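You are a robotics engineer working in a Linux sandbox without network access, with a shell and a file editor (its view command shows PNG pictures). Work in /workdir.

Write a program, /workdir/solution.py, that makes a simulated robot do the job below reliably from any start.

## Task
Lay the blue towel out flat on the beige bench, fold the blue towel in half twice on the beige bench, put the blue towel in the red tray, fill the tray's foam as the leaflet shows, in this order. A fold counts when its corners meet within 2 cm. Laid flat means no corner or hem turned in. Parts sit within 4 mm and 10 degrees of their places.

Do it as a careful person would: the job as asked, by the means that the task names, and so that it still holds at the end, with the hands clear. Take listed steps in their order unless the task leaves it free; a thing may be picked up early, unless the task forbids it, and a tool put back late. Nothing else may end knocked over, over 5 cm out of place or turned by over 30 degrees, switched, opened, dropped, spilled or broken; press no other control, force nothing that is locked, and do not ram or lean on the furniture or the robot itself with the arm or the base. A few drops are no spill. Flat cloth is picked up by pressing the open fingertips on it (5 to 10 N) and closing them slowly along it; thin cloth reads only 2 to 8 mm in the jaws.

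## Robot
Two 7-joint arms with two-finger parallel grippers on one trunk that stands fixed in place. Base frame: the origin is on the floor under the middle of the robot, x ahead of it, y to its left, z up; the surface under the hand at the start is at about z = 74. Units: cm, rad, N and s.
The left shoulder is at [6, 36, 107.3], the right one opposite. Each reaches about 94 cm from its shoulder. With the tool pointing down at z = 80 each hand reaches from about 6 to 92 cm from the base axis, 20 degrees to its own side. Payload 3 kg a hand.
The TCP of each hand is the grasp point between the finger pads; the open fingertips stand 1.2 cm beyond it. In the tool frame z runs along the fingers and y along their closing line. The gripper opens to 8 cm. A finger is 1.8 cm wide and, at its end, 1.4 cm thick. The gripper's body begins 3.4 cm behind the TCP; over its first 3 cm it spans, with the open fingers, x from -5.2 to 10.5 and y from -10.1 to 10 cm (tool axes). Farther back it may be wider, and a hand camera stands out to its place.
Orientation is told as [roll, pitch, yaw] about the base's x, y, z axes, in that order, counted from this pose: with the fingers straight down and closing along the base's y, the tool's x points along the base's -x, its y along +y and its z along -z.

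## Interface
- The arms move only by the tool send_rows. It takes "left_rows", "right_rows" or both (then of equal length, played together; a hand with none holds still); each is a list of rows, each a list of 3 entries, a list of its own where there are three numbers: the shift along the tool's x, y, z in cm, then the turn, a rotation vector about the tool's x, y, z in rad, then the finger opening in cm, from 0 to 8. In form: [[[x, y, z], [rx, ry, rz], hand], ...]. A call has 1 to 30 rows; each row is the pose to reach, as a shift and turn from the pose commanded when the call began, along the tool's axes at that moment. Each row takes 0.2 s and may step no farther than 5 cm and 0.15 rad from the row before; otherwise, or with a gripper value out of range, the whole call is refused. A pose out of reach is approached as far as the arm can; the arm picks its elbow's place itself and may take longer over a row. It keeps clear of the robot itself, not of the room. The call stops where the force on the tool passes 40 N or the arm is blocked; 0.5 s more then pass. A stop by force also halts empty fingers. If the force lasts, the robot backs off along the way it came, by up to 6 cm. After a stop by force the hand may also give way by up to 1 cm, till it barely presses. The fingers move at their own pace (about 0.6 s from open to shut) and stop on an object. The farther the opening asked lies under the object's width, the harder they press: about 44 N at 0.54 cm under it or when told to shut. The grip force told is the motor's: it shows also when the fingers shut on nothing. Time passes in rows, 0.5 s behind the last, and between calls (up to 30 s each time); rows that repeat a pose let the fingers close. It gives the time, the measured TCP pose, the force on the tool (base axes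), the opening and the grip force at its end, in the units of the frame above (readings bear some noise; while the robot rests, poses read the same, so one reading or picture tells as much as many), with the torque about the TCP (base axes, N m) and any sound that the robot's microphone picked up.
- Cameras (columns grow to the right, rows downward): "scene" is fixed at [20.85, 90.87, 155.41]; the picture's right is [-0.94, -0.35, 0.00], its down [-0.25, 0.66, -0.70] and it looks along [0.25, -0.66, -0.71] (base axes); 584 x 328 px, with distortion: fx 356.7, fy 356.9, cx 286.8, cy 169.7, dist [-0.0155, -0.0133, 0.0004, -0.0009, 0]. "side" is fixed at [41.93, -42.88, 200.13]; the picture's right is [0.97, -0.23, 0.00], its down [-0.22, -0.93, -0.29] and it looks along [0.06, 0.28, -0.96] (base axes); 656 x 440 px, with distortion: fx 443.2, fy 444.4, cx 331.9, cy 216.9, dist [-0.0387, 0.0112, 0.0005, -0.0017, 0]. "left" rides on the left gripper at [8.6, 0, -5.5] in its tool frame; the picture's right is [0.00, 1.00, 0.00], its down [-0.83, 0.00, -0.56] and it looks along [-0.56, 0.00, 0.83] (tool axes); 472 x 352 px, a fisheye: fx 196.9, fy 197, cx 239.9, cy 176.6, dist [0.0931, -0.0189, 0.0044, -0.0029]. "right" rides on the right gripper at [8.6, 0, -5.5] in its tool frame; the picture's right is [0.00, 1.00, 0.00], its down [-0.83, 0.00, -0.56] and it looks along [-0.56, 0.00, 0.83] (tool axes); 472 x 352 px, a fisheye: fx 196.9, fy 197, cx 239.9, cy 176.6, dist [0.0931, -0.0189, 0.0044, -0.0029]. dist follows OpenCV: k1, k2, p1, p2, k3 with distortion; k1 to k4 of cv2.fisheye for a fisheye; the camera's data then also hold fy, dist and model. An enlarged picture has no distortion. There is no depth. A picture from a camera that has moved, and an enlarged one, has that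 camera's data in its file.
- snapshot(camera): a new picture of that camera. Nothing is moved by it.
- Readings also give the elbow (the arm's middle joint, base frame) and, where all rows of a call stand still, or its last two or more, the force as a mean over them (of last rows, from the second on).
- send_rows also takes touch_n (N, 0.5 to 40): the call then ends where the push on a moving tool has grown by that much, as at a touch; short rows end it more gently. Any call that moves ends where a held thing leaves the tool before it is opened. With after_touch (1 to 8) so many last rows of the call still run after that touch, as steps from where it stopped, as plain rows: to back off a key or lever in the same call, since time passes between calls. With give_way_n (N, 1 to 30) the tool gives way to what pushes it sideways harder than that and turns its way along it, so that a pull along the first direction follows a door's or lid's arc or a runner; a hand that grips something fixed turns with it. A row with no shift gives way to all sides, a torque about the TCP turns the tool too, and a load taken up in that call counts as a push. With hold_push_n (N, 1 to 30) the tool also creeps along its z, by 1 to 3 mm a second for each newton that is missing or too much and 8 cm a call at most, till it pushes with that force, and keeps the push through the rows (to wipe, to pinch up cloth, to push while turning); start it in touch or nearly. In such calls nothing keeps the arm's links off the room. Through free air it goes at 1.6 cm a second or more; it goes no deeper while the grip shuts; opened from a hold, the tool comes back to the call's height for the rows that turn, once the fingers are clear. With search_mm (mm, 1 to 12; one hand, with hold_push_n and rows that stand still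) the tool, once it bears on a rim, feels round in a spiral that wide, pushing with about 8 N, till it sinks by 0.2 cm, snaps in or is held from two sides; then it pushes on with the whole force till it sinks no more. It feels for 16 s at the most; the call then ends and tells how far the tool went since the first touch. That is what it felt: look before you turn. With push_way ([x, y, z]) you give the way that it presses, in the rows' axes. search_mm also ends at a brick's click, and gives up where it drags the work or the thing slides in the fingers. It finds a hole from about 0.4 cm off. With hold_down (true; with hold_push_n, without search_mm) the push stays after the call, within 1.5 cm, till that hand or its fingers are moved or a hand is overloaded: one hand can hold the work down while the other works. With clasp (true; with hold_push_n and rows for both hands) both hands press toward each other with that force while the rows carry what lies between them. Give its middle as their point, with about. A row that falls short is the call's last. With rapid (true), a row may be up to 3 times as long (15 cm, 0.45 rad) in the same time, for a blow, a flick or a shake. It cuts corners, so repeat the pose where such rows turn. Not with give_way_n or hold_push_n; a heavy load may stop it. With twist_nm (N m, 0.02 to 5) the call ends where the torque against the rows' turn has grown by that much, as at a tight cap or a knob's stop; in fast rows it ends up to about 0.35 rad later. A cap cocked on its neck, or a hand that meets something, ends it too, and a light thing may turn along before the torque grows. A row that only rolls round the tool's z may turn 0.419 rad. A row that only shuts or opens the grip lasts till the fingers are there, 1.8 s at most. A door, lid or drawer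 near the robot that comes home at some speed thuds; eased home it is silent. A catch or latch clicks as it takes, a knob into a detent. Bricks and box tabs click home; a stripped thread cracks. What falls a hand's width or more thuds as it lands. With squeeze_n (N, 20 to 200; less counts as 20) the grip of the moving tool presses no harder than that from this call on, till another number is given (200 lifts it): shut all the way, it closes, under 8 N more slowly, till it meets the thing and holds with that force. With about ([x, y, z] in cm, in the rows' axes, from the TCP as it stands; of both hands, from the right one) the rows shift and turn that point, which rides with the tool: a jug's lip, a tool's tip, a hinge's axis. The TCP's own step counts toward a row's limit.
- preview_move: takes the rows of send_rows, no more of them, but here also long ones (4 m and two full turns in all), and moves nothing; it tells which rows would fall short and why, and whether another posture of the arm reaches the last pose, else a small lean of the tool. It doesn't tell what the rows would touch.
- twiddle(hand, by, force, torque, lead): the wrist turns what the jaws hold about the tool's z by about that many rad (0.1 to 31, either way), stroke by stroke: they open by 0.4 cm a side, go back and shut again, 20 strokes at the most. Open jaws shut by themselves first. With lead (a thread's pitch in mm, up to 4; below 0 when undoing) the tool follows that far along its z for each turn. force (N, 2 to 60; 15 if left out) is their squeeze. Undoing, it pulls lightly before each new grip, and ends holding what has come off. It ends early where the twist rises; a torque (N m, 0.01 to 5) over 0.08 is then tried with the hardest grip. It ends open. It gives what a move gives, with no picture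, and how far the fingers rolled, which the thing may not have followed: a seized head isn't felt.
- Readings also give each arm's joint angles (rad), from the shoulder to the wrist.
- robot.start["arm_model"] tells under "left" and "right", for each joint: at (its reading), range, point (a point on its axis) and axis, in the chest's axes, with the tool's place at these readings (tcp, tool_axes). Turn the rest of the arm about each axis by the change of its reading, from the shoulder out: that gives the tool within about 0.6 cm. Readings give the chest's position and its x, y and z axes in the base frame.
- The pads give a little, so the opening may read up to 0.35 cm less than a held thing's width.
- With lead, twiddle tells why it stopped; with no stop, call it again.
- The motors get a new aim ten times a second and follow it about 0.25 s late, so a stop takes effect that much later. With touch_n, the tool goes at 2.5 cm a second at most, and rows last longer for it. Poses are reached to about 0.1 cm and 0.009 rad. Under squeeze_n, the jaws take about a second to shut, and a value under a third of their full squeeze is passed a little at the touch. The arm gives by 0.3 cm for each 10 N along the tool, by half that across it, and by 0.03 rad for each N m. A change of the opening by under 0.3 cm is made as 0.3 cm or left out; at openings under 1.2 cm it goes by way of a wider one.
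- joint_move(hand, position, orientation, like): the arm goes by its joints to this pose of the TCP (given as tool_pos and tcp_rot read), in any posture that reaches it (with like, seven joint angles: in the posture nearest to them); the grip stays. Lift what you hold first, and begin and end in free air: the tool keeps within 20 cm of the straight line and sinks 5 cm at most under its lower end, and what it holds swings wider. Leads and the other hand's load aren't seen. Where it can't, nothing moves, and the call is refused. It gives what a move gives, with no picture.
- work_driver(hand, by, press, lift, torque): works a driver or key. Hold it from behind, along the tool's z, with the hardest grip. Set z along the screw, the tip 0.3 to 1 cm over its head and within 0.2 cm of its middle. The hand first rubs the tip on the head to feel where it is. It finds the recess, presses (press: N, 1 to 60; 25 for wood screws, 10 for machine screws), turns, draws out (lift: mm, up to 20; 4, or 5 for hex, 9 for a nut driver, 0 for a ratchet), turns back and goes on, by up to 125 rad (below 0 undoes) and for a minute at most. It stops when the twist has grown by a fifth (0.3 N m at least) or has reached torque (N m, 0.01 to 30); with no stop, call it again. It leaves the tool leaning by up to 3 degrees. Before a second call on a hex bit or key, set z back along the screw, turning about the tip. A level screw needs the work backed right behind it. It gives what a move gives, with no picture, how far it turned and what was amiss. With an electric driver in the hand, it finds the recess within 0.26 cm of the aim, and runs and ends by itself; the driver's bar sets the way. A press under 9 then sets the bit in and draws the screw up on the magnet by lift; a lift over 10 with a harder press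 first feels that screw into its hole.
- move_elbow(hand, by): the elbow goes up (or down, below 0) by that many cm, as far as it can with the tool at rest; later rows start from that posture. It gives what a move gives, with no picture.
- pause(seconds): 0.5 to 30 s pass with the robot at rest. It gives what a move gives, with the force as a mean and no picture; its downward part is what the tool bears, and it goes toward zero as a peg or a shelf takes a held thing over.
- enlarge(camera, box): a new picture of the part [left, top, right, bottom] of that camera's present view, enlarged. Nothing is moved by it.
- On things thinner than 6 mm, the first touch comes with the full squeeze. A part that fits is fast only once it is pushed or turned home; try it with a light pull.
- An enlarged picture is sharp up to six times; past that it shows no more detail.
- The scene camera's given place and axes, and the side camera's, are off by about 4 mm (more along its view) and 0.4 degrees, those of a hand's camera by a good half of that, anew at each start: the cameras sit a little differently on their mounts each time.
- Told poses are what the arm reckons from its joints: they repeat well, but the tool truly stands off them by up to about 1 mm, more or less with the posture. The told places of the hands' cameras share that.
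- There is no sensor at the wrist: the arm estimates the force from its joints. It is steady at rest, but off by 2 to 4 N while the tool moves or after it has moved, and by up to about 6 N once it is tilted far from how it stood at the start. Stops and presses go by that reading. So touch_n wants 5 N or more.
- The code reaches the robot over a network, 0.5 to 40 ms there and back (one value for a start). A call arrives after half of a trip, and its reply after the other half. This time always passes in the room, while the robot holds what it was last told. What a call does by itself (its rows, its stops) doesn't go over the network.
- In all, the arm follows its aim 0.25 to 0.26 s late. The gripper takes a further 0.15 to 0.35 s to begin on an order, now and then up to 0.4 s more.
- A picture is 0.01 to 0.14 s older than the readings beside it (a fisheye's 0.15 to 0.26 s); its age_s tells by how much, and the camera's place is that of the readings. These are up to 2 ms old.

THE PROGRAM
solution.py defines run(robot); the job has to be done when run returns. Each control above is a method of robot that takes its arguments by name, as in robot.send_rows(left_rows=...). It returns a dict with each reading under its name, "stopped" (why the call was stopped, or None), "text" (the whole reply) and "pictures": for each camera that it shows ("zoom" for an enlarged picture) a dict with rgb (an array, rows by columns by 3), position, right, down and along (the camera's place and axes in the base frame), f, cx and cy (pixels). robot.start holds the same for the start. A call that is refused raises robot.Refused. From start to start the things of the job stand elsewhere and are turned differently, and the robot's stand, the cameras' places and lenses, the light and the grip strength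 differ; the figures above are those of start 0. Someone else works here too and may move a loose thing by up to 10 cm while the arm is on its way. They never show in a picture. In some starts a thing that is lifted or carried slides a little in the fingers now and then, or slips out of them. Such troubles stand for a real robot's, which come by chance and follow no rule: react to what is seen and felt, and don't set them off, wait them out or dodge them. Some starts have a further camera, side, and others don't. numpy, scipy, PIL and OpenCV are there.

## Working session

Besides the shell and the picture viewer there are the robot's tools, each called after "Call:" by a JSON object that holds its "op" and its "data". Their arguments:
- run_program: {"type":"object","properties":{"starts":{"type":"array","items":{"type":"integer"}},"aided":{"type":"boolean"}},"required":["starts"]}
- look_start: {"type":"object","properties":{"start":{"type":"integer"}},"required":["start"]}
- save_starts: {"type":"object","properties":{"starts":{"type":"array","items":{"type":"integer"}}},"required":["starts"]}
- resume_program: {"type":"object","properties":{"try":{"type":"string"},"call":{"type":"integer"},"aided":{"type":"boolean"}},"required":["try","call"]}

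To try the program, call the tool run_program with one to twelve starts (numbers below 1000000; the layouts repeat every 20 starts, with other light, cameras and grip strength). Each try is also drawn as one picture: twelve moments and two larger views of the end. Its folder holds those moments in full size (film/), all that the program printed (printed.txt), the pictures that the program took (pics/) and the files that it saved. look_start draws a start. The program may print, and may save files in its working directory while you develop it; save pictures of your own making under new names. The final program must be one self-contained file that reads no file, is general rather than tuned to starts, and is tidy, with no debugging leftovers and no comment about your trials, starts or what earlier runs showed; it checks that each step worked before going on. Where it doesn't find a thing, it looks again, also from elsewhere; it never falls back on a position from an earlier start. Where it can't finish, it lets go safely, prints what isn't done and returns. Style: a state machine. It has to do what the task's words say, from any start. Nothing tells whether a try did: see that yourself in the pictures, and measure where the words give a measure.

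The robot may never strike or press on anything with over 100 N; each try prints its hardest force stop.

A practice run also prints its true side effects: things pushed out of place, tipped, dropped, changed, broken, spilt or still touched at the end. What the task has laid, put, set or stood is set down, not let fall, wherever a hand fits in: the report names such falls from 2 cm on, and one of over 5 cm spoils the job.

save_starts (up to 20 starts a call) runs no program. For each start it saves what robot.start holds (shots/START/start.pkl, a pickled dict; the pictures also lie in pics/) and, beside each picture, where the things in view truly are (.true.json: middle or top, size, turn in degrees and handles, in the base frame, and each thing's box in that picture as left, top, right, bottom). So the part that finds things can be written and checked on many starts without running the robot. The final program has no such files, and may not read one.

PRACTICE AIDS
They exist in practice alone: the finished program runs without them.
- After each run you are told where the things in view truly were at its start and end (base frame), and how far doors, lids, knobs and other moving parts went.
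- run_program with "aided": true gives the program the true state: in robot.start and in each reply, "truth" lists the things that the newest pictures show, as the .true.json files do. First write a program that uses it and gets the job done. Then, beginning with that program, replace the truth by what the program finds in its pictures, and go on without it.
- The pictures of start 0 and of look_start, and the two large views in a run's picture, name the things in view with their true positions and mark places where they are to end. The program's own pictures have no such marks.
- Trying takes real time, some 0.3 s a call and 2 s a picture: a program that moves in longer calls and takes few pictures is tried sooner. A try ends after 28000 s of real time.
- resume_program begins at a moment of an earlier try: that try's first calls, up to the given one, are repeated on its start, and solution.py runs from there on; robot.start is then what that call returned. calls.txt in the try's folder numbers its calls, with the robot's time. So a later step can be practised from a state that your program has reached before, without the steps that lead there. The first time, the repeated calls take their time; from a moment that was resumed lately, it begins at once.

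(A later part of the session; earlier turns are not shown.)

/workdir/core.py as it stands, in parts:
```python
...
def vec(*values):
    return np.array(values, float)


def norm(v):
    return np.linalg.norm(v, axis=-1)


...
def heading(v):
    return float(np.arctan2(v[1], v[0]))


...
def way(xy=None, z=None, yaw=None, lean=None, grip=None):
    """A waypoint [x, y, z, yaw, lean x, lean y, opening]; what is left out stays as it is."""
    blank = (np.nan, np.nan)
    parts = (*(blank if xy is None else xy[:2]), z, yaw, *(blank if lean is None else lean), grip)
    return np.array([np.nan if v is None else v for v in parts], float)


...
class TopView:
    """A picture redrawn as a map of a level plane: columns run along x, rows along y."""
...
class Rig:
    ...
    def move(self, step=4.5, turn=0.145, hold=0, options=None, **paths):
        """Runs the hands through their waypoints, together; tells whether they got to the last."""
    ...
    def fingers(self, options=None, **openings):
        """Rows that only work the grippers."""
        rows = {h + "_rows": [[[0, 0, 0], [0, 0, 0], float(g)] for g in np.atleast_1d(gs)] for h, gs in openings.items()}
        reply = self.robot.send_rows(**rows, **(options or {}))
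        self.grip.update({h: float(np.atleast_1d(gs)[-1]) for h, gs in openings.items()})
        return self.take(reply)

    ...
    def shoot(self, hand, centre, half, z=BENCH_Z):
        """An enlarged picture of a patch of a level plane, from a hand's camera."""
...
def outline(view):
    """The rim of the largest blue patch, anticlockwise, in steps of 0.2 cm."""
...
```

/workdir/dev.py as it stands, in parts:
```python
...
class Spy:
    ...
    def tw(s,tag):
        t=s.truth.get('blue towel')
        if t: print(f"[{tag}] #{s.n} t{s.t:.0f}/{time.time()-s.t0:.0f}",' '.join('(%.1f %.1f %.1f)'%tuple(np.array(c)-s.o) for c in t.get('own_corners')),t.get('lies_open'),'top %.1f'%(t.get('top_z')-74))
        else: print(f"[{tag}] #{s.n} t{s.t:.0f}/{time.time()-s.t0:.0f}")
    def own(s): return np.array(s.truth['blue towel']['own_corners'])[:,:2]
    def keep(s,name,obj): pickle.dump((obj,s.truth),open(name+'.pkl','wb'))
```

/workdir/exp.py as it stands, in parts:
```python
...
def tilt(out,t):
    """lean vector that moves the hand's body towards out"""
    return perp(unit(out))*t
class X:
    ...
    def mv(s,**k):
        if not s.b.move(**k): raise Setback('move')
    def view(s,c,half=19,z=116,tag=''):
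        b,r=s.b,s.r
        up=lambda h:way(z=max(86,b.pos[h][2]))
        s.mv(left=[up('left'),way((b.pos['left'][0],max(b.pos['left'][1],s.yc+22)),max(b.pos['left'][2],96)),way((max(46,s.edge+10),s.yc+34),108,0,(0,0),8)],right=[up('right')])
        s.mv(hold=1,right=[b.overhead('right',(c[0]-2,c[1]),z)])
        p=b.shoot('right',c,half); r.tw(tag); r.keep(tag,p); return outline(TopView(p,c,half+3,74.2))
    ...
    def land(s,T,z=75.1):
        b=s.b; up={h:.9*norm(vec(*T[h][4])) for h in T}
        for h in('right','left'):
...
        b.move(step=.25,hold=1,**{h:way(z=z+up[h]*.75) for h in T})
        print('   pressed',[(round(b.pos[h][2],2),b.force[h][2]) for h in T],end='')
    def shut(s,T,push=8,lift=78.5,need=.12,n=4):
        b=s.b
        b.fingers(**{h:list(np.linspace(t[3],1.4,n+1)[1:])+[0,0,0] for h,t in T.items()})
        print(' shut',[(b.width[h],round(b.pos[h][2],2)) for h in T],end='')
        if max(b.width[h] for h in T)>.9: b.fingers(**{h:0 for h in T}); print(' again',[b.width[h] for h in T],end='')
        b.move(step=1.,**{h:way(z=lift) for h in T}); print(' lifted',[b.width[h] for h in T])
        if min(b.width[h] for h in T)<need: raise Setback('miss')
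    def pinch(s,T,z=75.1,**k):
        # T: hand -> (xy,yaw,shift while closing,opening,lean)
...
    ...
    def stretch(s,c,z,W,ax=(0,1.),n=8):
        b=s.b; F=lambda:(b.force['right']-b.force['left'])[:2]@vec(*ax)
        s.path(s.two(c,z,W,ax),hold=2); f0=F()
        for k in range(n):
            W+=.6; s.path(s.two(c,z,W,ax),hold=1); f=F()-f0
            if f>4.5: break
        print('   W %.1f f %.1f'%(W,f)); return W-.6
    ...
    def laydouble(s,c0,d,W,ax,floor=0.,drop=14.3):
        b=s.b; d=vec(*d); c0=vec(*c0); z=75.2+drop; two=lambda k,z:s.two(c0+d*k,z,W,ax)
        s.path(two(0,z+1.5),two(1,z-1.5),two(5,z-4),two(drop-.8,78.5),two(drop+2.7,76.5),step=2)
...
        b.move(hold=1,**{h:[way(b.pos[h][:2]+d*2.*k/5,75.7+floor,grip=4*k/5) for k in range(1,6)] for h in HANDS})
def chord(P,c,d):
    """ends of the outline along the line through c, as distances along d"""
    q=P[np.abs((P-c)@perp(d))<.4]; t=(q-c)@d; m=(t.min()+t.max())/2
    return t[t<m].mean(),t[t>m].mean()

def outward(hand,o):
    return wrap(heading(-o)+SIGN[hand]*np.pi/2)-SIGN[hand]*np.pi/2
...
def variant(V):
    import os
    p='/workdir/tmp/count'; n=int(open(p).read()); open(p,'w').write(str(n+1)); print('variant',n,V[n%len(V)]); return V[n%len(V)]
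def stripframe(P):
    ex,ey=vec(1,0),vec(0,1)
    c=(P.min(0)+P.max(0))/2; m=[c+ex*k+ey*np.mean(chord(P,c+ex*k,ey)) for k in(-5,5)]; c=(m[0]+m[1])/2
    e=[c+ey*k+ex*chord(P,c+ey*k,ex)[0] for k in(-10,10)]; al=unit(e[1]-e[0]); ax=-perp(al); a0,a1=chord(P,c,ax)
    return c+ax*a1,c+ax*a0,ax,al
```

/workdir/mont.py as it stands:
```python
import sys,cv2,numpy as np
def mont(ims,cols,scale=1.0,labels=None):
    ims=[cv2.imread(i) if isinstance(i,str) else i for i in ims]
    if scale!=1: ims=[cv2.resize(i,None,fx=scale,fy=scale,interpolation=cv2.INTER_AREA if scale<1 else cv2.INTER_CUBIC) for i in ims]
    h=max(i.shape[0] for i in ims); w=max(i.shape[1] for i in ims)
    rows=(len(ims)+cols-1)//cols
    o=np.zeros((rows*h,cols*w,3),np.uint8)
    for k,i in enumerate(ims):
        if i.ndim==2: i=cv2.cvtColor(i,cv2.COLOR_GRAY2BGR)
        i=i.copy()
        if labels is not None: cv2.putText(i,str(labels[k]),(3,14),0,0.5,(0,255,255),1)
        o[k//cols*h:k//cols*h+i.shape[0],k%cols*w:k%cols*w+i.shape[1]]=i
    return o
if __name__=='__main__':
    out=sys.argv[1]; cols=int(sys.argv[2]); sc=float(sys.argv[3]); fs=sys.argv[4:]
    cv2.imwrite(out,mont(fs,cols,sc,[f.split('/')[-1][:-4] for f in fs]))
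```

```bash
cd /workdir && cat exp.py && cat dev.py && cat solution.py && cat show.py last.py
```

```text
from core import *
from dev import Spy
L=33.2
def tilt(out,t):
    """lean vector that moves the hand's body towards out"""
    return perp(unit(out))*t
class X:
    def __init__(s,robot):
        s.r=r=Spy(robot); s.b=Rig(r); s.edge,s.ty=r.edge,r.ty; s.yc=s.ty+20
    def mv(s,**k):
        if not s.b.move(**k): raise Setback('move')
    def view(s,c,half=19,z=116,tag=''):
        b,r=s.b,s.r
        up=lambda h:way(z=max(86,b.pos[h][2]))
        s.mv(left=[up('left'),way((b.pos['left'][0],max(b.pos['left'][1],s.yc+22)),max(b.pos['left'][2],96)),way((max(46,s.edge+10),s.yc+34),108,0,(0,0),8)],right=[up('right')])
        s.mv(hold=1,right=[b.overhead('right',(c[0]-2,c[1]),z)])
        p=b.shoot('right',c,half); r.tw(tag); r.keep(tag,p); return outline(TopView(p,c,half+3,74.2))
    def corner(s,P,i,k):
        N=len(P); h=unit(P[(i+k*22)%N]-P[(i+k*3)%N]); return P[i],h,perp(h)*k
    def land(s,T,z=75.1):
        b=s.b; up={h:.9*norm(vec(*T[h][4])) for h in T}
        for h in('right','left'):
            if h in T: p,y,l,g,le=T[h]; s.mv(**{h:([way((min(p[0],s.edge+16),max(p[1]+12,s.yc+22)),96,y,le,g)] if h=='left' and b.pos[h][2]>100 else [])+[way(p,82,y,le,g)]})
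        s.mv(**{h:[way(z=77),way(z=75.9+up[h]+(z-75.1))] for h in T})
        b.move(step=.25,hold=1,**{h:way(z=z+up[h]*.75) for h in T})
        print('   pressed',[(round(b.pos[h][2],2),b.force[h][2]) for h in T],end='')
    def shut(s,T,push=8,lift=78.5,need=.12,n=4):
        b=s.b
        b.fingers(**{h:list(np.linspace(t[3],1.4,n+1)[1:])+[0,0,0] for h,t in T.items()})
        print(' shut',[(b.width[h],round(b.pos[h][2],2)) for h in T],end='')
        if max(b.width[h] for h in T)>.9: b.fingers(**{h:0 for h in T}); print(' again',[b.width[h] for h in T],end='')
        b.move(step=1.,**{h:way(z=lift) for h in T}); print(' lifted',[b.width[h] for h in T])
        if min(b.width[h] for h in T)<need: raise Setback('miss')
    def pinch(s,T,z=75.1,**k):
        # T: hand -> (xy,yaw,shift while closing,opening,lean)
        s.land(T,z); s.shut(T,**k)
    def two(s,c,z,W,ax=(0,1.),yaws=None,out=None):
        ax=vec(*ax)
        return {h:way(vec(*c)+SIGN[h]*ax*W/2,z,yaws[h] if yaws else None,None if out is None else tilt(ax*SIGN[h],out[h])) for h in HANDS}
    def path(s,*ws,**k): return s.mv(left=[w['left'] for w in ws],right=[w['right'] for w in ws],**k)
    def stretch(s,c,z,W,ax=(0,1.),n=8):
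        b=s.b; F=lambda:(b.force['right']-b.force['left'])[:2]@vec(*ax)
        s.path(s.two(c,z,W,ax),hold=2); f0=F()
        for k in range(n):
            W+=.6; s.path(s.two(c,z,W,ax),hold=1); f=F()-f0
            if f>4.5: break
        print('   W %.1f f %.1f'%(W,f)); return W-.6
    def flat(s):
        b,r,edge,path=s.b,s.r,s.edge,s.path; two=lambda x,z,W,yaws=None:s.two((x,s.yc),z,W,yaws=yaws)
        c=r.truth['blue towel']['centre']; P=s.view(c,16,112,'heap'); sc,i,j=hems(P)[0]; T={}
        for hand,k in(('left',i),('right',j)):
            c,h,n=s.corner(P,k,int(SIGN[hand])); T[hand]=(c+1.8*h+1.5*n,heading(n)-SIGN[hand]*np.pi/2,vec(0,0),4.,(0,0))
        s.pinch(T)
        yaws={h:-SIGN[h]*np.pi/2 for h in HANDS}
        s.mv(**{h:way(z=86) for h in HANDS}); path(two(edge+24,109,25,yaws)); s.yc-=1
        W=s.stretch((edge+24,s.yc),109,26.4)
        xe=edge+6
        path(two(edge+38,106,W),hold=3)
        path(two(edge+37,103,W),two(edge+31,99,W),two(xe+5,79,W),two(xe,76.2,W),step=2.5)
        b.move(step=.3,**{h:way(z=75.3) for h in HANDS})
        b.move(hold=2,**{h:[way(b.pos[h][:2]-vec(2.2*k/5,0),75.3,grip=4.4*k/5) for k in range(1,6)] for h in HANDS})
        return s.view(vec(edge+18,s.yc),tag='flat')
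    def laydouble(s,c0,d,W,ax,floor=0.,drop=14.3):
        b=s.b; d=vec(*d); c0=vec(*c0); z=75.2+drop; two=lambda k,z:s.two(c0+d*k,z,W,ax)
        s.path(two(0,z+1.5),two(1,z-1.5),two(5,z-4),two(drop-.8,78.5),two(drop+2.7,76.5),step=2)
        b.move(step=.3,**{h:way(z=75.6+floor) for h in HANDS}); s.r.tw('down'); floor and b.shoot('right',b.pos['right'],6)
        b.move(hold=1,**{h:[way(b.pos[h][:2]+d*2.*k/5,75.7+floor,grip=4*k/5) for k in range(1,6)] for h in HANDS})
def chord(P,c,d):
    """ends of the outline along the line through c, as distances along d"""
    q=P[np.abs((P-c)@perp(d))<.4]; t=(q-c)@d; m=(t.min()+t.max())/2
    return t[t<m].mean(),t[t>m].mean()

def outward(hand,o):
    return wrap(heading(-o)+SIGN[hand]*np.pi/2)-SIGN[hand]*np.pi/2
def fold1(s,P,dl=0.):
    b,r,edge,two,path=s.b,s.r,s.edge,s.two,s.path; ex,ey,O=vec(1,0),vec(0,1),vec(0,0)
    c=(P.min(0)+P.max(0))/2
    m=[c+ey*k+ex*chord(P,c+ey*k,ex)[1] for k in(-10,8)]; ax=unit(m[1]-m[0]); c=m[0]+perp(ax)*(16.65-dl/2); a0,a1=chord(P,c,ax)
    s.pinch({'left':(c+ax*(a1-1.4),outward('left',ax),O,4.4,(0,0)),'right':(c+ax*(a0+1.4),outward('right',-ax),O,4.4,(0,0))})
    W=a1-a0-2.8; c0=vec(edge+27,s.yc+1)
    path(two(c+ax*(a0+a1)/2,86,W-1,ax),step=2.5); path(two(c0,93,W-1.2,ey,{h:-SIGN[h]*np.pi/2 for h in HANDS})); W=s.stretch(c0,93,W-.8,ey); r.tw('up')
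    s.laydouble(c0,-ex,W,ey,drop=14.5)
    P=s.view(c0-ex*9,z=112,tag='fold1'); print('strip',P.min(0)-r.o[:2],P.max(0)-r.o[:2]); return P
def variant(V):
    import os
    p='/workdir/tmp/count'; n=int(open(p).read()); open(p,'w').write(str(n+1)); print('variant',n,V[n%len(V)]); return V[n%len(V)]
def stripframe(P):
    ex,ey=vec(1,0),vec(0,1)
    c=(P.min(0)+P.max(0))/2; m=[c+ex*k+ey*np.mean(chord(P,c+ex*k,ey)) for k in(-5,5)]; c=(m[0]+m[1])/2
    e=[c+ey*k+ex*chord(P,c+ey*k,ex)[0] for k in(-10,10)]; al=unit(e[1]-e[0]); ax=-perp(al); a0,a1=chord(P,c,ax)
    return c+ax*a1,c+ax*a0,ax,al
import re,sys,os,time,pickle
import numpy as np
np.set_printoptions(precision=2,suppress=True,legacy='1.25',linewidth=200)
class Spy:
    """logs every call"""
    def __init__(s,robot):
        s._r=robot; s.start=robot.start; s.Refused=robot.Refused; s.truth={}; s.n=0; s.t0=time.time(); s.t=0
        s.f=open('calls.log','w',buffering=1); s._see(robot.start)
        s.no=int(re.findall(r'start(\d+)',os.getcwd())[-1])
        s.T=pickle.load(open('/workdir/data/truth.pkl','rb'))[s.no%20]
        s.edge=s.T['beige bench_top']['top'][0]-23.75; s.ty=s.T['red tray']['centre'][1]+11.5; s.o=np.array([s.edge,s.ty,74])
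        if 'left' not in s.start.get('pictures',{}) or 'right' not in s.start['pictures']:
            s.start=dict(s.start); s.start['pictures']={}
            for c in('left','right'): q=robot.snapshot(camera=c); s._see(q); s.start['pictures'].update(q['pictures'])
            s.start.setdefault('arm_model',pickle.load(open('/workdir/shots/0/start.pkl','rb'))['arm_model'])
        sys.stdout=open('log.txt','w',buffering=1)
    def _see(s,r):
        for t in r.get('truth',[]): s.truth[t['name']+('_top' if 'top' in t else '')]=t
    def __getattr__(s,name):
        fn=getattr(s._r,name)
        def call(**kw):
            r=fn(**kw); s._see(r); s.n+=1
            o=' '.join(f'{k}={v}' for k,v in kw.items() if not k.endswith('rows'))
            hs=[h for h in('left','right') if h+'_rows' in kw or kw.get('hand')==h]
            l=f"{s.n} {name} {o}"
            if 'left_tool_pos' in r:
                s.t=r['time']; l+=f" t{r['time']}"
                for h in hs: l+=f" |{h[0]}{len(kw.get(h+'_rows',[]))} {r[h+'_tool_pos']} {np.round(r[h+'_tcp_rot'],2).tolist()} w{r[h+'_gripper_width']} F{r[h+'_ft_force']} q{np.round(r[h+'_joint angles'],1).tolist()}"
            known=('tool_pos','tcp_rot','ft_force','torque:','gripper_width','grip_force','joint angles','elbow:','joints allow','chest ','time:','mean force','stops so far')
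            ex=[x for x in r['text'].split('\n') if x.strip() and not any(k in x for k in known)] if name not in('snapshot','enlarge') else []
            if ex:
                l+=' !! '+' / '.join(ex)
                if name!='preview_move': print(f'  !!{s.n}',re.sub(r' out of reach, approached as far as the arm can| \(the readings are from after the stop\)|; the commanded pose is now the measured one|the force on the tool passed its| \(1 is at the shoulder\)','',' / '.join(ex))[:150])
            s.f.write(l.replace(', ',',')+'\n')
            return r
        return call
    def tw(s,tag):
        t=s.truth.get('blue towel')
        if t: print(f"[{tag}] #{s.n} t{s.t:.0f}/{time.time()-s.t0:.0f}",' '.join('(%.1f %.1f %.1f)'%tuple(np.array(c)-s.o) for c in t.get('own_corners')),t.get('lies_open'),'top %.1f'%(t.get('top_z')-74))
        else: print(f"[{tag}] #{s.n} t{s.t:.0f}/{time.time()-s.t0:.0f}")
    def own(s): return np.array(s.truth['blue towel']['own_corners'])[:,:2]
    def keep(s,name,obj): pickle.dump((obj,s.truth),open(name+'.pkl','wb'))
import sys
sys.path.insert(0,'/workdir')
from exp import *
def run(robot):
    try: go(X(robot))
    except Setback as e: print('ABORT',e)
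def go(s):
    b,r,edge,two,path=s.b,s.r,s.edge,s.two,s.path; s.yc-=1
    ex,ey,O=vec(1,0),vec(0,1),vec(0,0)
    c=vec(edge+18,s.yc); P=fold1(s,outline(TopView(b.shoot('right',c,19),c,22,74.2)),1.5)
    E,C,ax,al=stripframe(P); print(E-r.o[:2],C-r.o[:2])
    A,B='right','left'; yaws={A:outward(A,ax),B:outward(B,-ax)}; le=tilt(ax,.33)
    s.mv(hold=1,right=way(E-ax*3,79,yaws[A],tilt(ax,.2),4.6)); r.keep('hem',b.shoot(A,E,3)); print('resume here',r.n)
    T={A:(E-ax*.65,yaws[A],O,4.6,le),B:(C+ax*1.1,yaws[B],O,4.6,tilt(-ax,.15))}; s.land(T,75.1); b.shoot(A,E,3); s.shut(T); b.shoot(A,E,3,78)
    W=norm((b.pos['left']-b.pos['right'])[:2]); print('W',W); c=(b.pos['left']+b.pos['right'])[:2]/2; c0=c+ey*7
    path(two(c,86,W-.3,-ax),step=2.5); path(two(c0,93,W-.3,-ex)); W=s.stretch(c0,93,W-.3,-ex,n=1); b.shoot(A,b.pos[A],10,84); r.tw('up')
    s.laydouble(c0,-ey,W,-ex,floor=.5,drop=14.5); cf=c0-ey*9
    P=s.view(cf,13,105,tag='fold2')
import sys,glob,re
from mont import *
# show.py run 'cam regex' scale [last n]
run=sys.argv[1]; pat=sys.argv[2]; sc=float(sys.argv[3]); n=int(sys.argv[4]) if len(sys.argv)>4 else 99
ds=sorted(glob.glob(f'runs/{run}*'),key=lambda d:int(re.findall(r'start(\d+)',d)[0]))
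L=[[f for f in sorted(glob.glob(d+'/pics/*.png'),key=lambda f:int(f.split('/')[-1].split('_')[0])) if re.search(pat,f.split('/')[-1]) and '/000_' not in f][-n:] for d in ds]
cols=max(map(len,L)); ims=[];lab=[]
if len(ds)==1: cols=min(cols,int(2000/(480*sc)))
for d,l in zip(ds,L):
    ims+=[cv2.resize(i,None,fx=472/max(i.shape[1],472),fy=472/max(i.shape[1],472),interpolation=cv2.INTER_AREA) for i in map(cv2.imread,l)]; lab+=[d.split('start')[1]+':'+f.split('/')[-1][:-4] for f in l]
    k=(-len(ims))%cols; ims+=[np.zeros((9,9,3),np.uint8)]*k; lab+=['']*k
if n==1: cols=min(len(ims),int(2000/(480*sc)))
cv2.imwrite('tmp/a.png',mont(ims,cols,sc,lab))
import glob,cv2,sys
from mont import mont
# last.py n cols size runs...
n,cols,sz=map(int,sys.argv[1:4]); ims=[]
for d in sys.argv[4:]:
  for dd in sorted(glob.glob(f'runs/{d}*'),key=lambda d:(d[:8],int(d.split('start')[1]))):
    f=sorted(x for x in glob.glob(dd+'/pics/*.png') if '/000_' not in x)[-n:]
    for x in f:
        i=cv2.imread(x); k=sz/max(i.shape[:2]); i=cv2.resize(i,None,fx=k,fy=k,interpolation=cv2.INTER_AREA); cv2.putText(i,dd.split('start')[1]+':'+x.split('/')[-1][:3],(3,14),0,.45,(0,255,255),1); ims.append(i)
    if n==cols: ims+=[ims[0]*0]*(n-len(f))
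cv2.imwrite('tmp/a.png',mont(ims,cols))
```

View /workdir/start0/pics/000_scene.png

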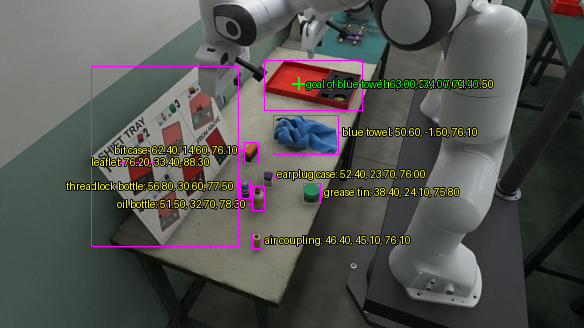

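```bash
cd /workdir && ls runs | tail -30; cat runs/027*/log.txt; cat runs/027*/printed.txt | tail; cat shots/0/pics/*scene*.true.json | python3 -c "
import sys,json
d=json.load(sys.stdin)
for t in (d if isinstance(d,list) else d.get('things',d)): print(t)"
```

```text
014_start73
014_start93
015_start113
015_start13
015_start33
015_start53
015_start73
015_start93
016_start113
016_start13
016_start33
016_start53
016_start73
016_start93
017_start3
018_start113
018_start13
018_start33
018_start53
018_start73
018_start93
019_start93
020_start93
021_start93
022_start93
023_start93
024_start93
025_start93
026_start93
027_start93
   pressed [(75.36, 3.6), (75.43, 6.0)] shut [(0.22, 75.4), (0.42, 75.46)] lifted [0.22, 0.24]
   W 30.5 f 4.7
[up] #12 t74/137 (26.0 38.1 5.0) (27.9 4.7 2.5) (26.9 3.8 2.6) (27.3 36.7 4.1) 0.08 top 19.2
[down] #14 t79/171 (21.8 38.3 0.4) (24.9 4.6 0.3) (24.2 3.5 0.3) (23.4 36.4 1.8) 0.48 top 1.9
[fold1] #18 t88/209 (21.6 38.4 0.4) (24.4 4.8 0.3) (24.1 3.7 0.3) (23.3 36.4 1.8) 0.5 top 2.7
strip [7.62 3.4 ] [24.3  38.17]
[24.2  20.61] [ 7.7  20.61]
resume here 20
   pressed [(75.7, 9.4), (75.49, 6.4)] shut [(0.0, 75.71), (0.22, 75.5)] lifted [0.0, 0.2]
ABORT miss
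{'name': 'blue towel', 'centre': [50.6, -1.5, 76.1], 'corners': [[61.7, -4.2, 75.8], [56.4, 5.3, 75.9], [36.6, 2.3, 74.5], [39.8, -8.2, 75.3]], 'top_z': 80.0, 'own_corners': [[53.5, 1.0, 74.1], [61.7, -4.2, 75.8], [54.1, -10.4, 74.1], [37.4, 3.6, 74.1]], 'lies_open': 0.3, 'box': [273, 115, 338, 154]}
{'name': 'beige bench', 'top': [59.7, -2.0, 74.0], 'size': [118.0, 47.5], 'yaw': -90.0}
{'name': 'red tray', 'top': [63.0, -34.0, 74.4], 'size': [22.2, 21.4], 'yaw': -90.0}
{'name': 'grease tin', 'centre': [38.4, 24.1, 75.8], 'size': [4.9, 4.9, 3.6], 'yaw': -108.0, 'tilt': 0, 'foot_top_z': [74.0, 77.6], 'box': [303, 183, 320, 203]}
{'name': 'oil bottle', 'centre': [51.5, 32.7, 78.3], 'size': [3.2, 3.2, 8.6], 'yaw': -66.0, 'tilt': 0, 'foot_top_z': [74.0, 82.6], 'box': [252, 186, 264, 210]}
{'name': 'threadlock bottle', 'centre': [56.8, 30.6, 77.5], 'size': [2.3, 2.3, 7.1], 'yaw': -89.0, 'tilt': 0, 'foot_top_z': [74.0, 81.1], 'box': [240, 179, 250, 198]}
{'name': 'bit case', 'centre': [62.4, 14.6, 76.1], 'size': [5.4, 2.2, 4.2], 'yaw': -94.0, 'tilt': 0, 'foot_top_z': [74.0, 78.2], 'box': [244, 142, 258, 163]}
{'name': 'earplug case', 'centre': [52.4, 23.7, 76.0], 'size': [2.6, 2.6, 4.0], 'yaw': 13.0, 'tilt': 0, 'foot_top_z': [74.0, 78.0], 'box': [263, 171, 273, 187]}
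{'name': 'air coupling', 'centre': [46.4, 45.1, 76.1], 'size': [2.1, 2.1, 4.2], 'yaw': 60.0, 'tilt': 0, 'foot_top_z': [74.0, 78.2], 'box': [252, 233, 261, 248]}
{'name': 'leaflet', 'centre': [76.2, 33.4, 88.3], 'size': [42.0, 14.5, 28.7], 'yaw': -91.0, 'tilt': 0, 'foot_top_z': [74.0, 102.7], 'box': [91, 66, 238, 246]}
{'name': 'red tray', 'centre': [56.5, -34.0, 75.5], 'size': [23.0, 35.0, 3.0], 'yaw': -90.0, 'tilt': 0, 'foot_top_z': [74.0, 77.0], 'box': [264, 60, 362, 110]}
```

```bash
cd /workdir && cat >> exp.py <<'E'
def finish2(s,ax,yaws=None):
    b,r,two,path=s.b,s.r,s.two,s.path; ex,ey=vec(1,0),vec(0,1)
    W=norm((b.pos['left']-b.pos['right'])[:2]); print('W',W); c=(b.pos['left']+b.pos['right'])[:2]/2; c0=c+ey*7
    path(two(c,86,W-.3,-ax),step=2.5); path(two(c0,93,W-.3,-ex)); W=s.stretch(c0,93,W-.3,-ex,n=1); b.shoot('right',b.pos['right'],10,84); r.tw('up')
    s.laydouble(c0,-ey,W,-ex,floor=.5,drop=14.5); cf=c0-ey*9
    P=s.view(cf,13,105,tag='fold2'); o=r.own(); print('spread %.2f'%max(norm(p-q) for p in o for q in o)); return P
def scoop(s,h,E,ax,yaw,g=5.,out=.4,t=.05,follow=1.,n=4):
    """outer finger on the bench `out` outside the hem at E, ax pointing outward"""
    b=s.b; c=E+ax*(out-g/2); le=tilt(ax,t)
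    s.mv(**{h:[way(c,82,yaw,le,g),way(z=77),way(z=76.1)]}); b.move(step=.25,hold=1,**{h:way(z=75.1+t*g/2)}); print('   scoop',b.pos[h][2],b.force[h][2],end='')
    gs=list(np.linspace(g,1.4,n+1)[1:])+[0,0,0]; z=b.pos[h][2]-.08
    b.move(**{h:[way(c-ax*follow*(g-max(q,.4))/2,z-t*(g-q)/2,grip=q) for q in gs]}); print(' shut',b.width[h],end='')
    if b.width[h]>.9: b.fingers(**{h:0}); print(' again',b.width[h],end='')
    print()
E
cat > solution.py <<'E'
import sys
sys.path.insert(0,'/workdir')
from exp import *
def run(robot):
    try: go(X(robot))
    except Setback as e: print('ABORT',e)
def go(s):
    b,r,edge,two,path=s.b,s.r,s.edge,s.two,s.path; s.yc-=1
    ex,ey,O=vec(1,0),vec(0,1),vec(0,0)
    v=variant(['margin','twist','ridge'])
    c=vec(edge+16,s.yc); P=outline(TopView(b.shoot('right',c,19),c,22,74.2)); r.tw('strip')
    E,C,ax,al=stripframe(P); print(E-r.o[:2],C-r.o[:2])
    A,B='right','left'; yaws={A:outward(A,ax),B:outward(B,-ax)}; le=tilt(ax,.33)
    TB=(C+ax*1.1,yaws[B],O,4.6,tilt(-ax,.15))
    if v=='margin':
        s.land({A:(E-ax*2.2,yaws[A],O,4.6,le)}); b.move(step=.4,hold=1,right=way(E-ax*3.7,b.pos[A][2]-.1)); s.mv(right=[way(z=77),way(E-ax*2.5,79)],hold=1)
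        p=b.shoot(A,E,3); r.keep('hem',p); P=outline(TopView(p,E,3,74.15,.03)); E=E+ax*chord(P,E,ax)[1]; print('\nE',E-r.o[:2],r.n)
        r.tw('slid')
        T={A:(E-ax*.35,yaws[A],O,4.6,le),B:TB}; s.land(T,75.1); b.shoot(A,E,3); s.shut(T); b.shoot(A,E,3,78)
    else:
        scoop(s,A,E,ax,heading(al),g=4.)
        if v=='twist':
            s.mv(right=way(E-ax*1.5,78),step=1.5); b.shoot(A,E,5,76); s.mv(right=way(yaw=yaws[A],lean=le)); print(b.width[A])
            s.pinch({B:TB}); b.shoot(A,E,5,76)
        else:
            s.mv(right=way(E-ax*1.8,79.5),step=1.5); b.shoot(A,E,5,76); s.mv(right=way(z=77.3),step=1,hold=1); b.fingers(right=[2,4,5]); s.mv(right=[way(z=82),way(yaw=yaws[A],lean=le)]); b.shoot(A,E,5,75)
            T={A:(E-ax*1.6,yaws[A],O,6,le),B:TB}; s.land(T,75.1); b.shoot(A,E,4); s.shut(T); b.shoot(A,E,3,78)
    finish2(s,ax)
E
echo 0 > tmp/count
```

```text
(no output)
```

Call:
{"op": "resume_program", "data": {"try": "runs/018_start93", "call": 38, "aided": true}}

```text
start 93: the program ran to its end; ended at 129 s after 29 calls; force stops 0; side effects: none; picture: runs/028_start93/film.png
truly, at the start (base frame, cm): blue towel middle [61.5, -11.7, 75.9], its own corners [[65.2, -10.1, 74.1], [70.9, -15.6, 75.6], [65.6, -23.0, 75.1], [52.7, -3.4, 74.1]], 31% lying open; beige bench top [59.7, -7.0, 74.0], turned -90.0 degrees; red tray top [63.0, -39.0, 74.4], turned -90.0 degrees; grease tin middle [50.2, 22.5, 75.8], turned 7.0 degrees; oil bottle middle [42.0, 32.1, 78.3], turned -12.0 degrees; threadlock bottle middle [61.6, 21.7, 77.5], turned 20.0 degrees; bit case middle [49.5, 34.5, 76.1], turned -66.0 degrees; earplug case middle [62.0, 33.5, 76.0], turned 24.0 degrees; air coupling middle [41.5, 38.9, 76.1],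 turned 105.0 degrees; leaflet middle [75.8, 31.4, 88.3], turned -94.0 degrees; red tray middle [56.5, -39.0, 75.5], turned -90.0 degrees
truly, at the end (base frame, cm): blue towel middle [52.0, -11.2, 74.4], its own corners [[59.9, -2.8, 74.8], [59.6, -4.2, 74.1], [59.6, -3.7, 74.3], [58.2, -4.5, 74.8]], 25% lying open; beige bench top [59.7, -7.0, 74.0], turned -90.0 degrees; red tray top [63.0, -39.0, 74.4], turned -90.0 degrees; grease tin middle [50.2, 22.5, 75.8], turned 7.0 degrees; oil bottle middle [42.0, 32.1, 78.3], turned -12.0 degrees; threadlock bottle middle [61.6, 21.7, 77.5], turned 20.0 degrees; bit case middle [49.5, 34.5, 76.1], turned -66.0 degrees; earplug case middle [62.0, 33.5, 76.0], turned 24.0 degrees; air coupling middle [41.5, 38.9, 76.1], turned 105.0 degrees; red tray middle [56.5, -39.0, 75.5], turned -90.0 degrees; leaflet middle [75.8, 31.4, 88.3], turned -94.0 degrees
```

Call:
{"op": "resume_program", "data": {"try": "runs/018_start93", "call": 38, "aided": true}}

```text
start 93: the program ran to its end; ended at 106 s after 14 calls; force stops 1, the hardest at 40 N; side effects: shift towel is still touched; picture: runs/029_start93/film.png
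truly, at the start (base frame, cm): blue towel middle [61.5, -11.7, 75.9], its own corners [[65.2, -10.1, 74.1], [70.9, -15.6, 75.6], [65.6, -23.0, 75.1], [52.7, -3.4, 74.1]], 31% lying open; beige bench top [59.7, -7.0, 74.0], turned -90.0 degrees; red tray top [63.0, -39.0, 74.4], turned -90.0 degrees; grease tin middle [50.2, 22.5, 75.8], turned 7.0 degrees; oil bottle middle [42.0, 32.1, 78.3], turned -12.0 degrees; threadlock bottle middle [61.6, 21.7, 77.5], turned 20.0 degrees; bit case middle [49.5, 34.5, 76.1], turned -66.0 degrees; earplug case middle [62.0, 33.5, 76.0], turned 24.0 degrees; air coupling middle [41.5, 38.9, 76.1], turned 105.0 degrees; leaflet middle [75.8, 31.4, 88.3], turned -94.0 degrees; red tray middle [56.5, -39.0, 75.5], turned -90.0 degrees
truly, at the end (base frame, cm): blue towel middle [55.0, -7.6, 75.0], its own corners [[63.4, 1.7, 74.2], [66.4, -18.8, 74.1], [64.8, -19.3, 74.1], [61.0, 6.2, 75.6]], 41% lying open; beige bench top [59.7, -7.0, 74.0], turned -90.0 degrees; red tray top [63.0, -39.0, 74.4], turned -90.0 degrees; grease tin middle [50.2, 22.5, 75.8], turned 7.0 degrees; oil bottle middle [42.0, 32.1, 78.3], turned -12.0 degrees; threadlock bottle middle [61.6, 21.7, 77.5], turned 20.0 degrees; bit case middle [49.5, 34.5, 76.1], turned -66.0 degrees; earplug case middle [62.0, 33.5, 76.0], turned 24.0 degrees; air coupling middle [41.5, 38.9, 76.1], turned 105.0 degrees; red tray middle [56.5, -39.0, 75.5], turned -90.0 degrees; leaflet middle [75.8, 31.4, 88.3], turned -94.0 degrees
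```

Call:
{"op": "resume_program", "data": {"try": "runs/018_start93", "call": 38, "aided": true}}

```text
start 93: the program ran to its end; ended at 112 s after 19 calls; force stops 1, the hardest at 40 N; side effects: shift towel is still touched; picture: runs/030_start93/film.png
truly, at the start (base frame, cm): blue towel middle [61.5, -11.7, 75.9], its own corners [[65.2, -10.1, 74.1], [70.9, -15.6, 75.6], [65.6, -23.0, 75.1], [52.7, -3.4, 74.1]], 31% lying open; beige bench top [59.7, -7.0, 74.0], turned -90.0 degrees; red tray top [63.0, -39.0, 74.4], turned -90.0 degrees; grease tin middle [50.2, 22.5, 75.8], turned 7.0 degrees; oil bottle middle [42.0, 32.1, 78.3], turned -12.0 degrees; threadlock bottle middle [61.6, 21.7, 77.5], turned 20.0 degrees; bit case middle [49.5, 34.5, 76.1], turned -66.0 degrees; earplug case middle [62.0, 33.5, 76.0], turned 24.0 degrees; air coupling middle [41.5, 38.9, 76.1], turned 105.0 degrees; leaflet middle [75.8, 31.4, 88.3], turned -94.0 degrees; red tray middle [56.5, -39.0, 75.5], turned -90.0 degrees
truly, at the end (base frame, cm): blue towel middle [54.0, -7.2, 74.7], its own corners [[64.7, 4.8, 74.1], [63.5, -19.4, 74.1], [61.2, -21.2, 74.2], [61.1, 7.4, 75.1]], 47% lying open; beige bench top [59.7, -7.0, 74.0], turned -90.0 degrees; red tray top [63.0, -39.0, 74.4], turned -90.0 degrees; grease tin middle [50.2, 22.5, 75.8], turned 7.0 degrees; oil bottle middle [42.0, 32.1, 78.3], turned -12.0 degrees; threadlock bottle middle [61.6, 21.7, 77.5], turned 20.0 degrees; bit case middle [49.5, 34.5, 76.1], turned -66.0 degrees; earplug case middle [62.0, 33.5, 76.0], turned 24.0 degrees; air coupling middle [41.5, 38.9, 76.1], turned 105.0 degrees; red tray middle [56.5, -39.0, 75.5], turned -90.0 degrees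; leaflet middle [75.8, 31.4, 88.3], turned -94.0 degrees
```

```bash
cd /workdir && cat runs/028*/log.txt runs/029*/log.txt runs/030*/log.txt; python3 last.py 7 7 280 028 029 030
```

```text
variant 0 margin
[strip] #1 t0/4 (24.4 36.8 1.2) (24.5 3.4 0.3) (23.9 3.3 0.1) (24.2 36.5 0.9) 0.49 top 1.2
[24.6  19.94] [ 7.8  19.86]
   pressed [(75.74, 10.6)]
E [24.75 19.94] 7
[slid] #7 t97/40 (24.3 36.6 1.2) (24.4 3.7 0.3) (23.9 3.3 0.2) (24.2 36.5 1.0) 0.5 top 1.2
   pressed [(75.55, 6.7), (75.5, 6.8)] shut [(0.4, 75.57), (0.22, 75.51)] lifted [0.4, 0.2]
W 15.240003280839543
   W 15.5 f 1.1
[up] #20 t114/138 (22.8 28.9 2.5) (23.0 26.0 2.7) (23.3 26.2 2.6) (23.0 28.9 2.6) 0.08 top 19.5
[down] #22 t119/168 (23.8 25.0 0.9) (23.5 23.3 0.1) (23.5 23.8 0.3) (22.1 23.2 0.8) 0.25 top 2.9
[fold2] #27 t129/197 (23.9 24.7 0.8) (23.6 23.3 0.1) (23.6 23.8 0.3) (22.2 23.0 0.8) 0.25 top 2.2
spread 2.40
variant 1 twist
[strip] #1 t0/3 (24.4 36.8 1.2) (24.5 3.4 0.3) (23.9 3.3 0.1) (24.2 36.5 0.9) 0.49 top 1.2
[24.6  19.94] [ 7.8  19.86]
   scoop 75.43 6.0 shut 0.33
0.31
   pressed [(75.33, 0.8)]  !!11 stopped in row 6 (left hand):  limit at 40 N
 shut [(0.0, 75.34)] lifted [0.0]
ABORT miss
variant 2 ridge
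[strip] #1 t0/3 (24.4 36.8 1.2) (24.5 3.4 0.3) (23.9 3.3 0.1) (24.2 36.5 0.9) 0.49 top 1.2
[24.6  19.94] [ 7.8  19.86]
   scoop 75.43 6.0 shut 0.33
   pressed [(75.71, 7.0), (75.34, 15.2)]  !!16 stopped in row 5 (left hand):  limit at 40 N
 shut [(0.59, 75.82), (0.0, 75.34)] lifted [0.31, 0.0]
ABORT miss
```

View /workdir/tmp/a.png

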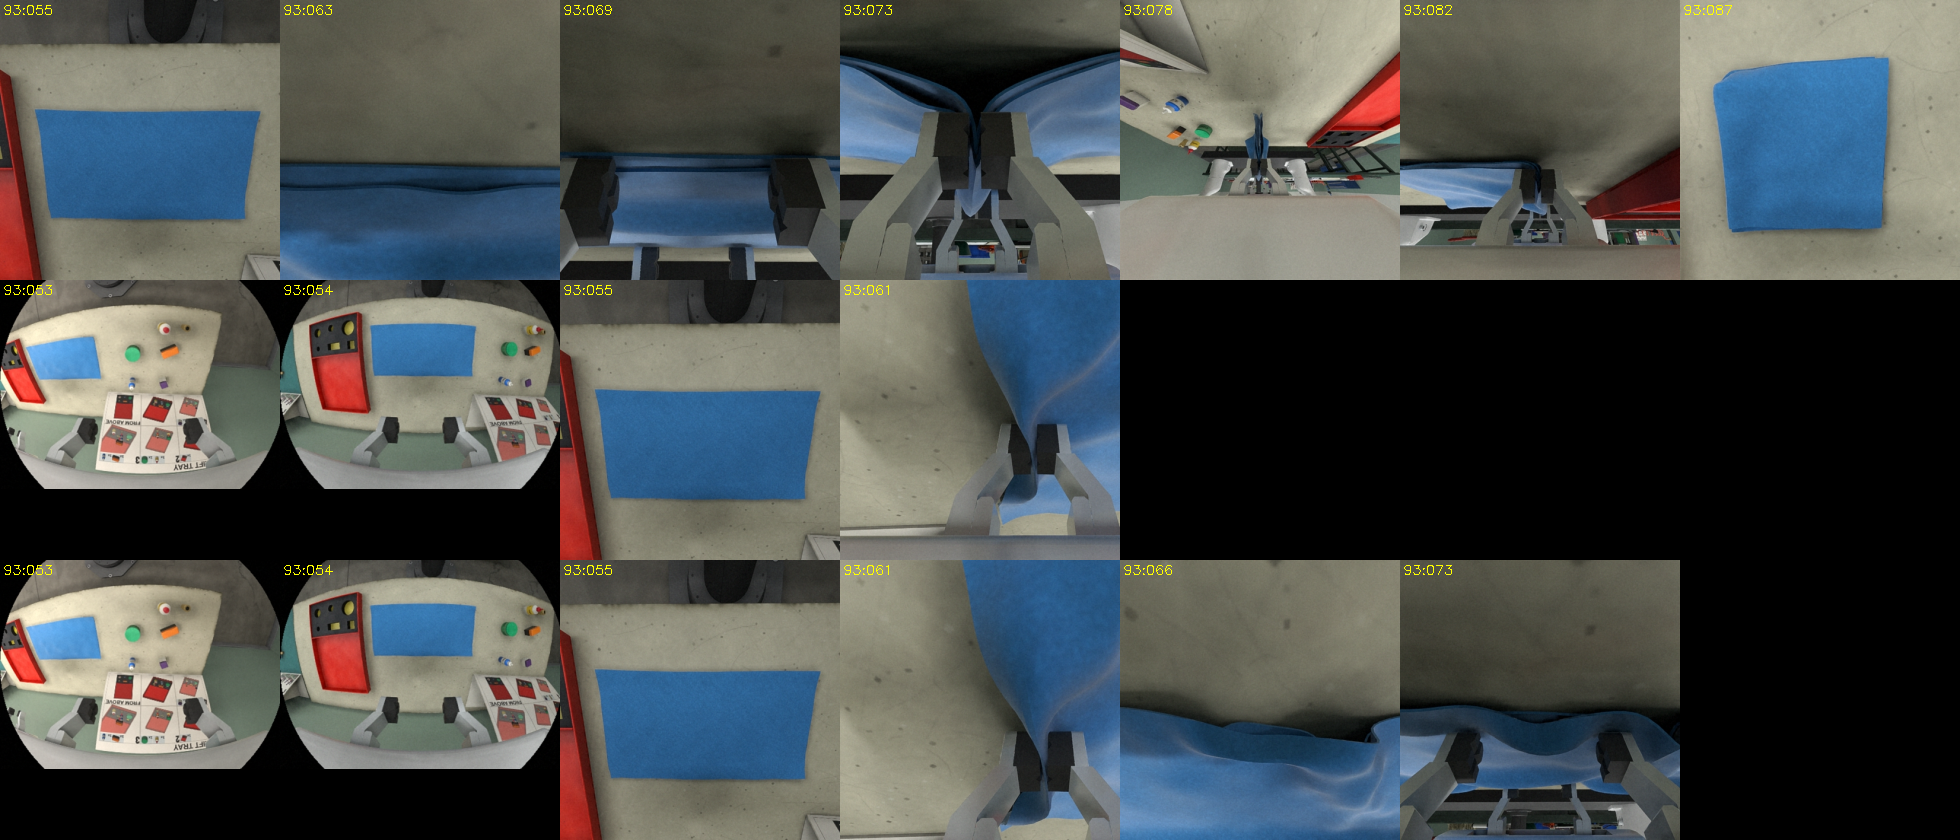

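```bash
cd /workdir && python3 last.py 6 3 620 028; cat runs/028*/calls.log | cut -c1-330
```

```text
1 enlarge camera=right box=[140,19,333,209]
2 send_rows  t91.7 |r22 [58.3,-7.56,82.03] [0.0,-0.33,-3.13] w4.6 F[0.5,1.0,0.4] q[-0.4,1.1,1.1,1.7,-0.8,1.3,-2.2]
3 send_rows  t92.8 |r3 [58.29,-7.57,76.19] [-0.0,-0.33,-3.14] w4.6 F[-0.5,0.1,0.8] q[-0.4,1.2,1.0,1.7,-0.9,1.2,-2.2]
4 send_rows  t94.3 |r5 [58.33,-7.58,75.74] [0.0,-0.33,-3.14] w4.62 F[-3.8,-1.7,10.6] q[-0.4,1.2,1.0,1.7,-0.9,1.2,-2.2]
5 send_rows  t95.8 |r5 [57.21,-7.51,75.68] [-0.0,-0.32,-3.14] w4.6 F[5.4,-0.4,9.4] q[-0.4,1.2,1.0,1.7,-0.9,1.2,-2.2]
6 send_rows  t96.9 |r3 [57.73,-7.63,78.51] [-0.0,-0.33,-3.14] w4.6 F[-0.2,-0.4,-0.7] q[-0.4,1.1,1.1,1.7,-0.9,1.2,-2.2]
7 enlarge camera=right box=[164,97,313,185]
8 send_rows  t97.8 |r1 [60.37,-7.52,82.04] [-0.0,-0.33,-3.14] w4.6 F[0.1,0.3,-1.5] q[-0.4,1.1,1.1,1.6,-0.8,1.3,-2.2]
9 send_rows  t101.1 |l10 [45.1,-7.51,81.96] [0.0,-0.15,0.01] w4.6 F[-1.1,0.3,1.8] q[0.6,0.5,0.2,2.1,-0.5,0.5,1.3]
10 send_rows  t103.0 |l3 [45.09,-7.59,76.04] [0.0,-0.15,0.01] w4.6 F[-2.0,0.9,-2.0] q[0.6,0.6,0.2,2.1,-0.6,0.4,1.3] |r3 [60.32,-7.56,76.2] [0.0,-0.33,-3.13] w4.6 F[0.1,0.8,0.0] q[-0.4,1.2,1.0,1.6,-0.9,1.2,-2.2]
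11 send_rows  t104.5 |l5 [45.09,-7.6,75.5] [0.0,-0.15,0.01] w4.6 F[-4.0,3.0,6.8] q[0.6,0.7,0.2,2.1,-0.6,0.4,1.3] |r5 [60.32,-7.52,75.55] [-0.0,-0.33,-3.13] w4.6 F[-1.0,-1.5,6.7] q[-0.4,1.2,1.0,1.6,-0.9,1.2,-2.3]
12 enlarge camera=right box=[165,195,317,244]
13 send_rows  t108.6 |l7 [45.08,-7.64,75.51] [0.0,-0.15,0.01] w0.22 F[0.1,0.1,6.6] q[0.7,0.7,0.2,2.1,-0.6,0.4,1.3] |r7 [60.34,-7.46,75.57] [-0.0,-0.34,-3.13] w0.4 F[1.3,-0.3,3.1] q[-0.3,1.2,1.0,1.6,-0.9,1.2,-2.3]
14 send_rows  t109.8 |l3 [45.05,-7.55,78.15] [0.0,-0.15,0.01] w0.2 F[-1.7,0.8,-0.3] q[0.6,0.6,0.2,2.1,-0.6,0.4,1.3] |r3 [60.29,-7.54,78.22] [0.0,-0.33,-3.13] w0.4 F[0.2,0.9,-2.4] q[-0.4,1.2,1.0,1.6,-0.9,1.3,-2.2]
15 enlarge camera=right box=[157,227,324,265]
16 send_rows  t111.1 |l4 [45.19,-7.53,86.01] [0.0,-0.15,0.01] w0.2 F[-1.5,1.7,-0.9] q[0.6,0.4,0.3,2.1,-0.4,0.5,1.2] |r4 [60.16,-7.53,86.05] [0.0,-0.33,-3.13] w0.4 F[-0.8,0.7,-2.4] q[-0.4,1.1,1.1,1.6,-0.8,1.3,-2.2]
17 send_rows  t112.2 |l3 [45.2,-0.64,92.9] [0.0,-0.15,0.01] w0.2 F[-4.0,-0.6,-1.6] q[0.4,0.1,0.3,2.3,-0.3,0.6,1.0] |r3 [60.18,-0.59,92.97] [0.0,-0.33,-3.14] w0.4 F[-0.8,-0.3,-1.5] q[-0.3,1.0,1.2,1.5,-0.7,1.5,-2.2]
18 send_rows  t113.3 |l3 [45.2,-0.48,93.1] [0.0,-0.15,0.01] w0.2 F[-2.5,2.6,-1.3] q[0.4,0.1,0.3,2.3,-0.3,0.6,1.0] |r3 [60.1,-0.51,93.05] [0.0,-0.33,-3.13] w0.4 F[-0.5,0.9,-0.8] q[-0.3,1.0,1.2,1.5,-0.7,1.5,-2.2]
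19 send_rows  t114.3 |l2 [44.94,-0.52,92.99] [0.0,-0.15,0.01] w0.2 F[-2.3,1.8,-0.8] q[0.4,0.1,0.3,2.3,-0.3,0.6,1.0] |r2 [60.48,-0.54,92.93] [0.0,-0.33,-3.13] w0.4 F[-1.5,-0.4,0.1] q[-0.3,1.1,1.2,1.4,-0.7,1.5,-2.2]
20 enlarge camera=right box=[63,0,418,201]
21 send_rows  t117.8 |l15 [45.24,-17.79,76.68] [0.0,-0.15,0.01] w0.22 F[-0.8,2.7,1.3] q[0.8,0.8,0.2,1.8,-0.5,0.6,1.3] |r15 [60.14,-17.7,76.58] [0.0,-0.33,-3.13] w0.42 F[0.7,2.4,1.3] q[-0.6,1.1,1.0,1.8,-0.9,1.2,-2.3]
22 send_rows  t118.7 |l2 [45.25,-18.11,76.54] [0.0,-0.15,0.01] w0.22 F[-1.2,-0.7,6.5] q[0.8,0.8,0.2,1.7,-0.5,0.6,1.3] |r2 [60.23,-17.72,76.43] [0.0,-0.33,-3.14] w0.42 F[0.9,0.0,8.8] q[-0.6,1.1,1.0,1.8,-0.9,1.2,-2.3]
23 enlarge camera=right box=[77,127,403,246]
24 send_rows  t120.5 |l6 [45.22,-19.8,75.64] [0.0,-0.15,0.01] w3.96 F[-0.5,1.9,-1.8] q[0.8,0.9,0.2,1.7,-0.5,0.6,1.3] |r6 [60.12,-19.68,75.8] [0.0,-0.33,-3.13] w3.96 F[0.3,1.9,-0.5] q[-0.6,1.1,1.0,1.8,-0.9,1.2,-2.4]
25 send_rows  t124.0 |l15 [45.81,25.59,107.88] [-0.01,-0.0,0.01] w7.94 F[-1.7,2.7,-0.4] q[0.3,-0.4,-0.0,2.5,-0.0,1.1,0.3] |r15 [60.09,-19.73,85.96] [0.0,-0.34,-3.13] w3.96 F[0.1,1.4,-1.3] q[-0.7,1.0,1.2,1.8,-0.8,1.3,-2.4]
26 send_rows  t129.1 |r23 [57.27,-9.52,97.39] [-0.0,0.3,-0.01] w3.96 F[0.0,-0.2,-1.3] q[-0.3,0.5,0.8,1.8,-0.2,1.3,0.6]
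27 enlarge camera=right box=[157,45,322,205]
```

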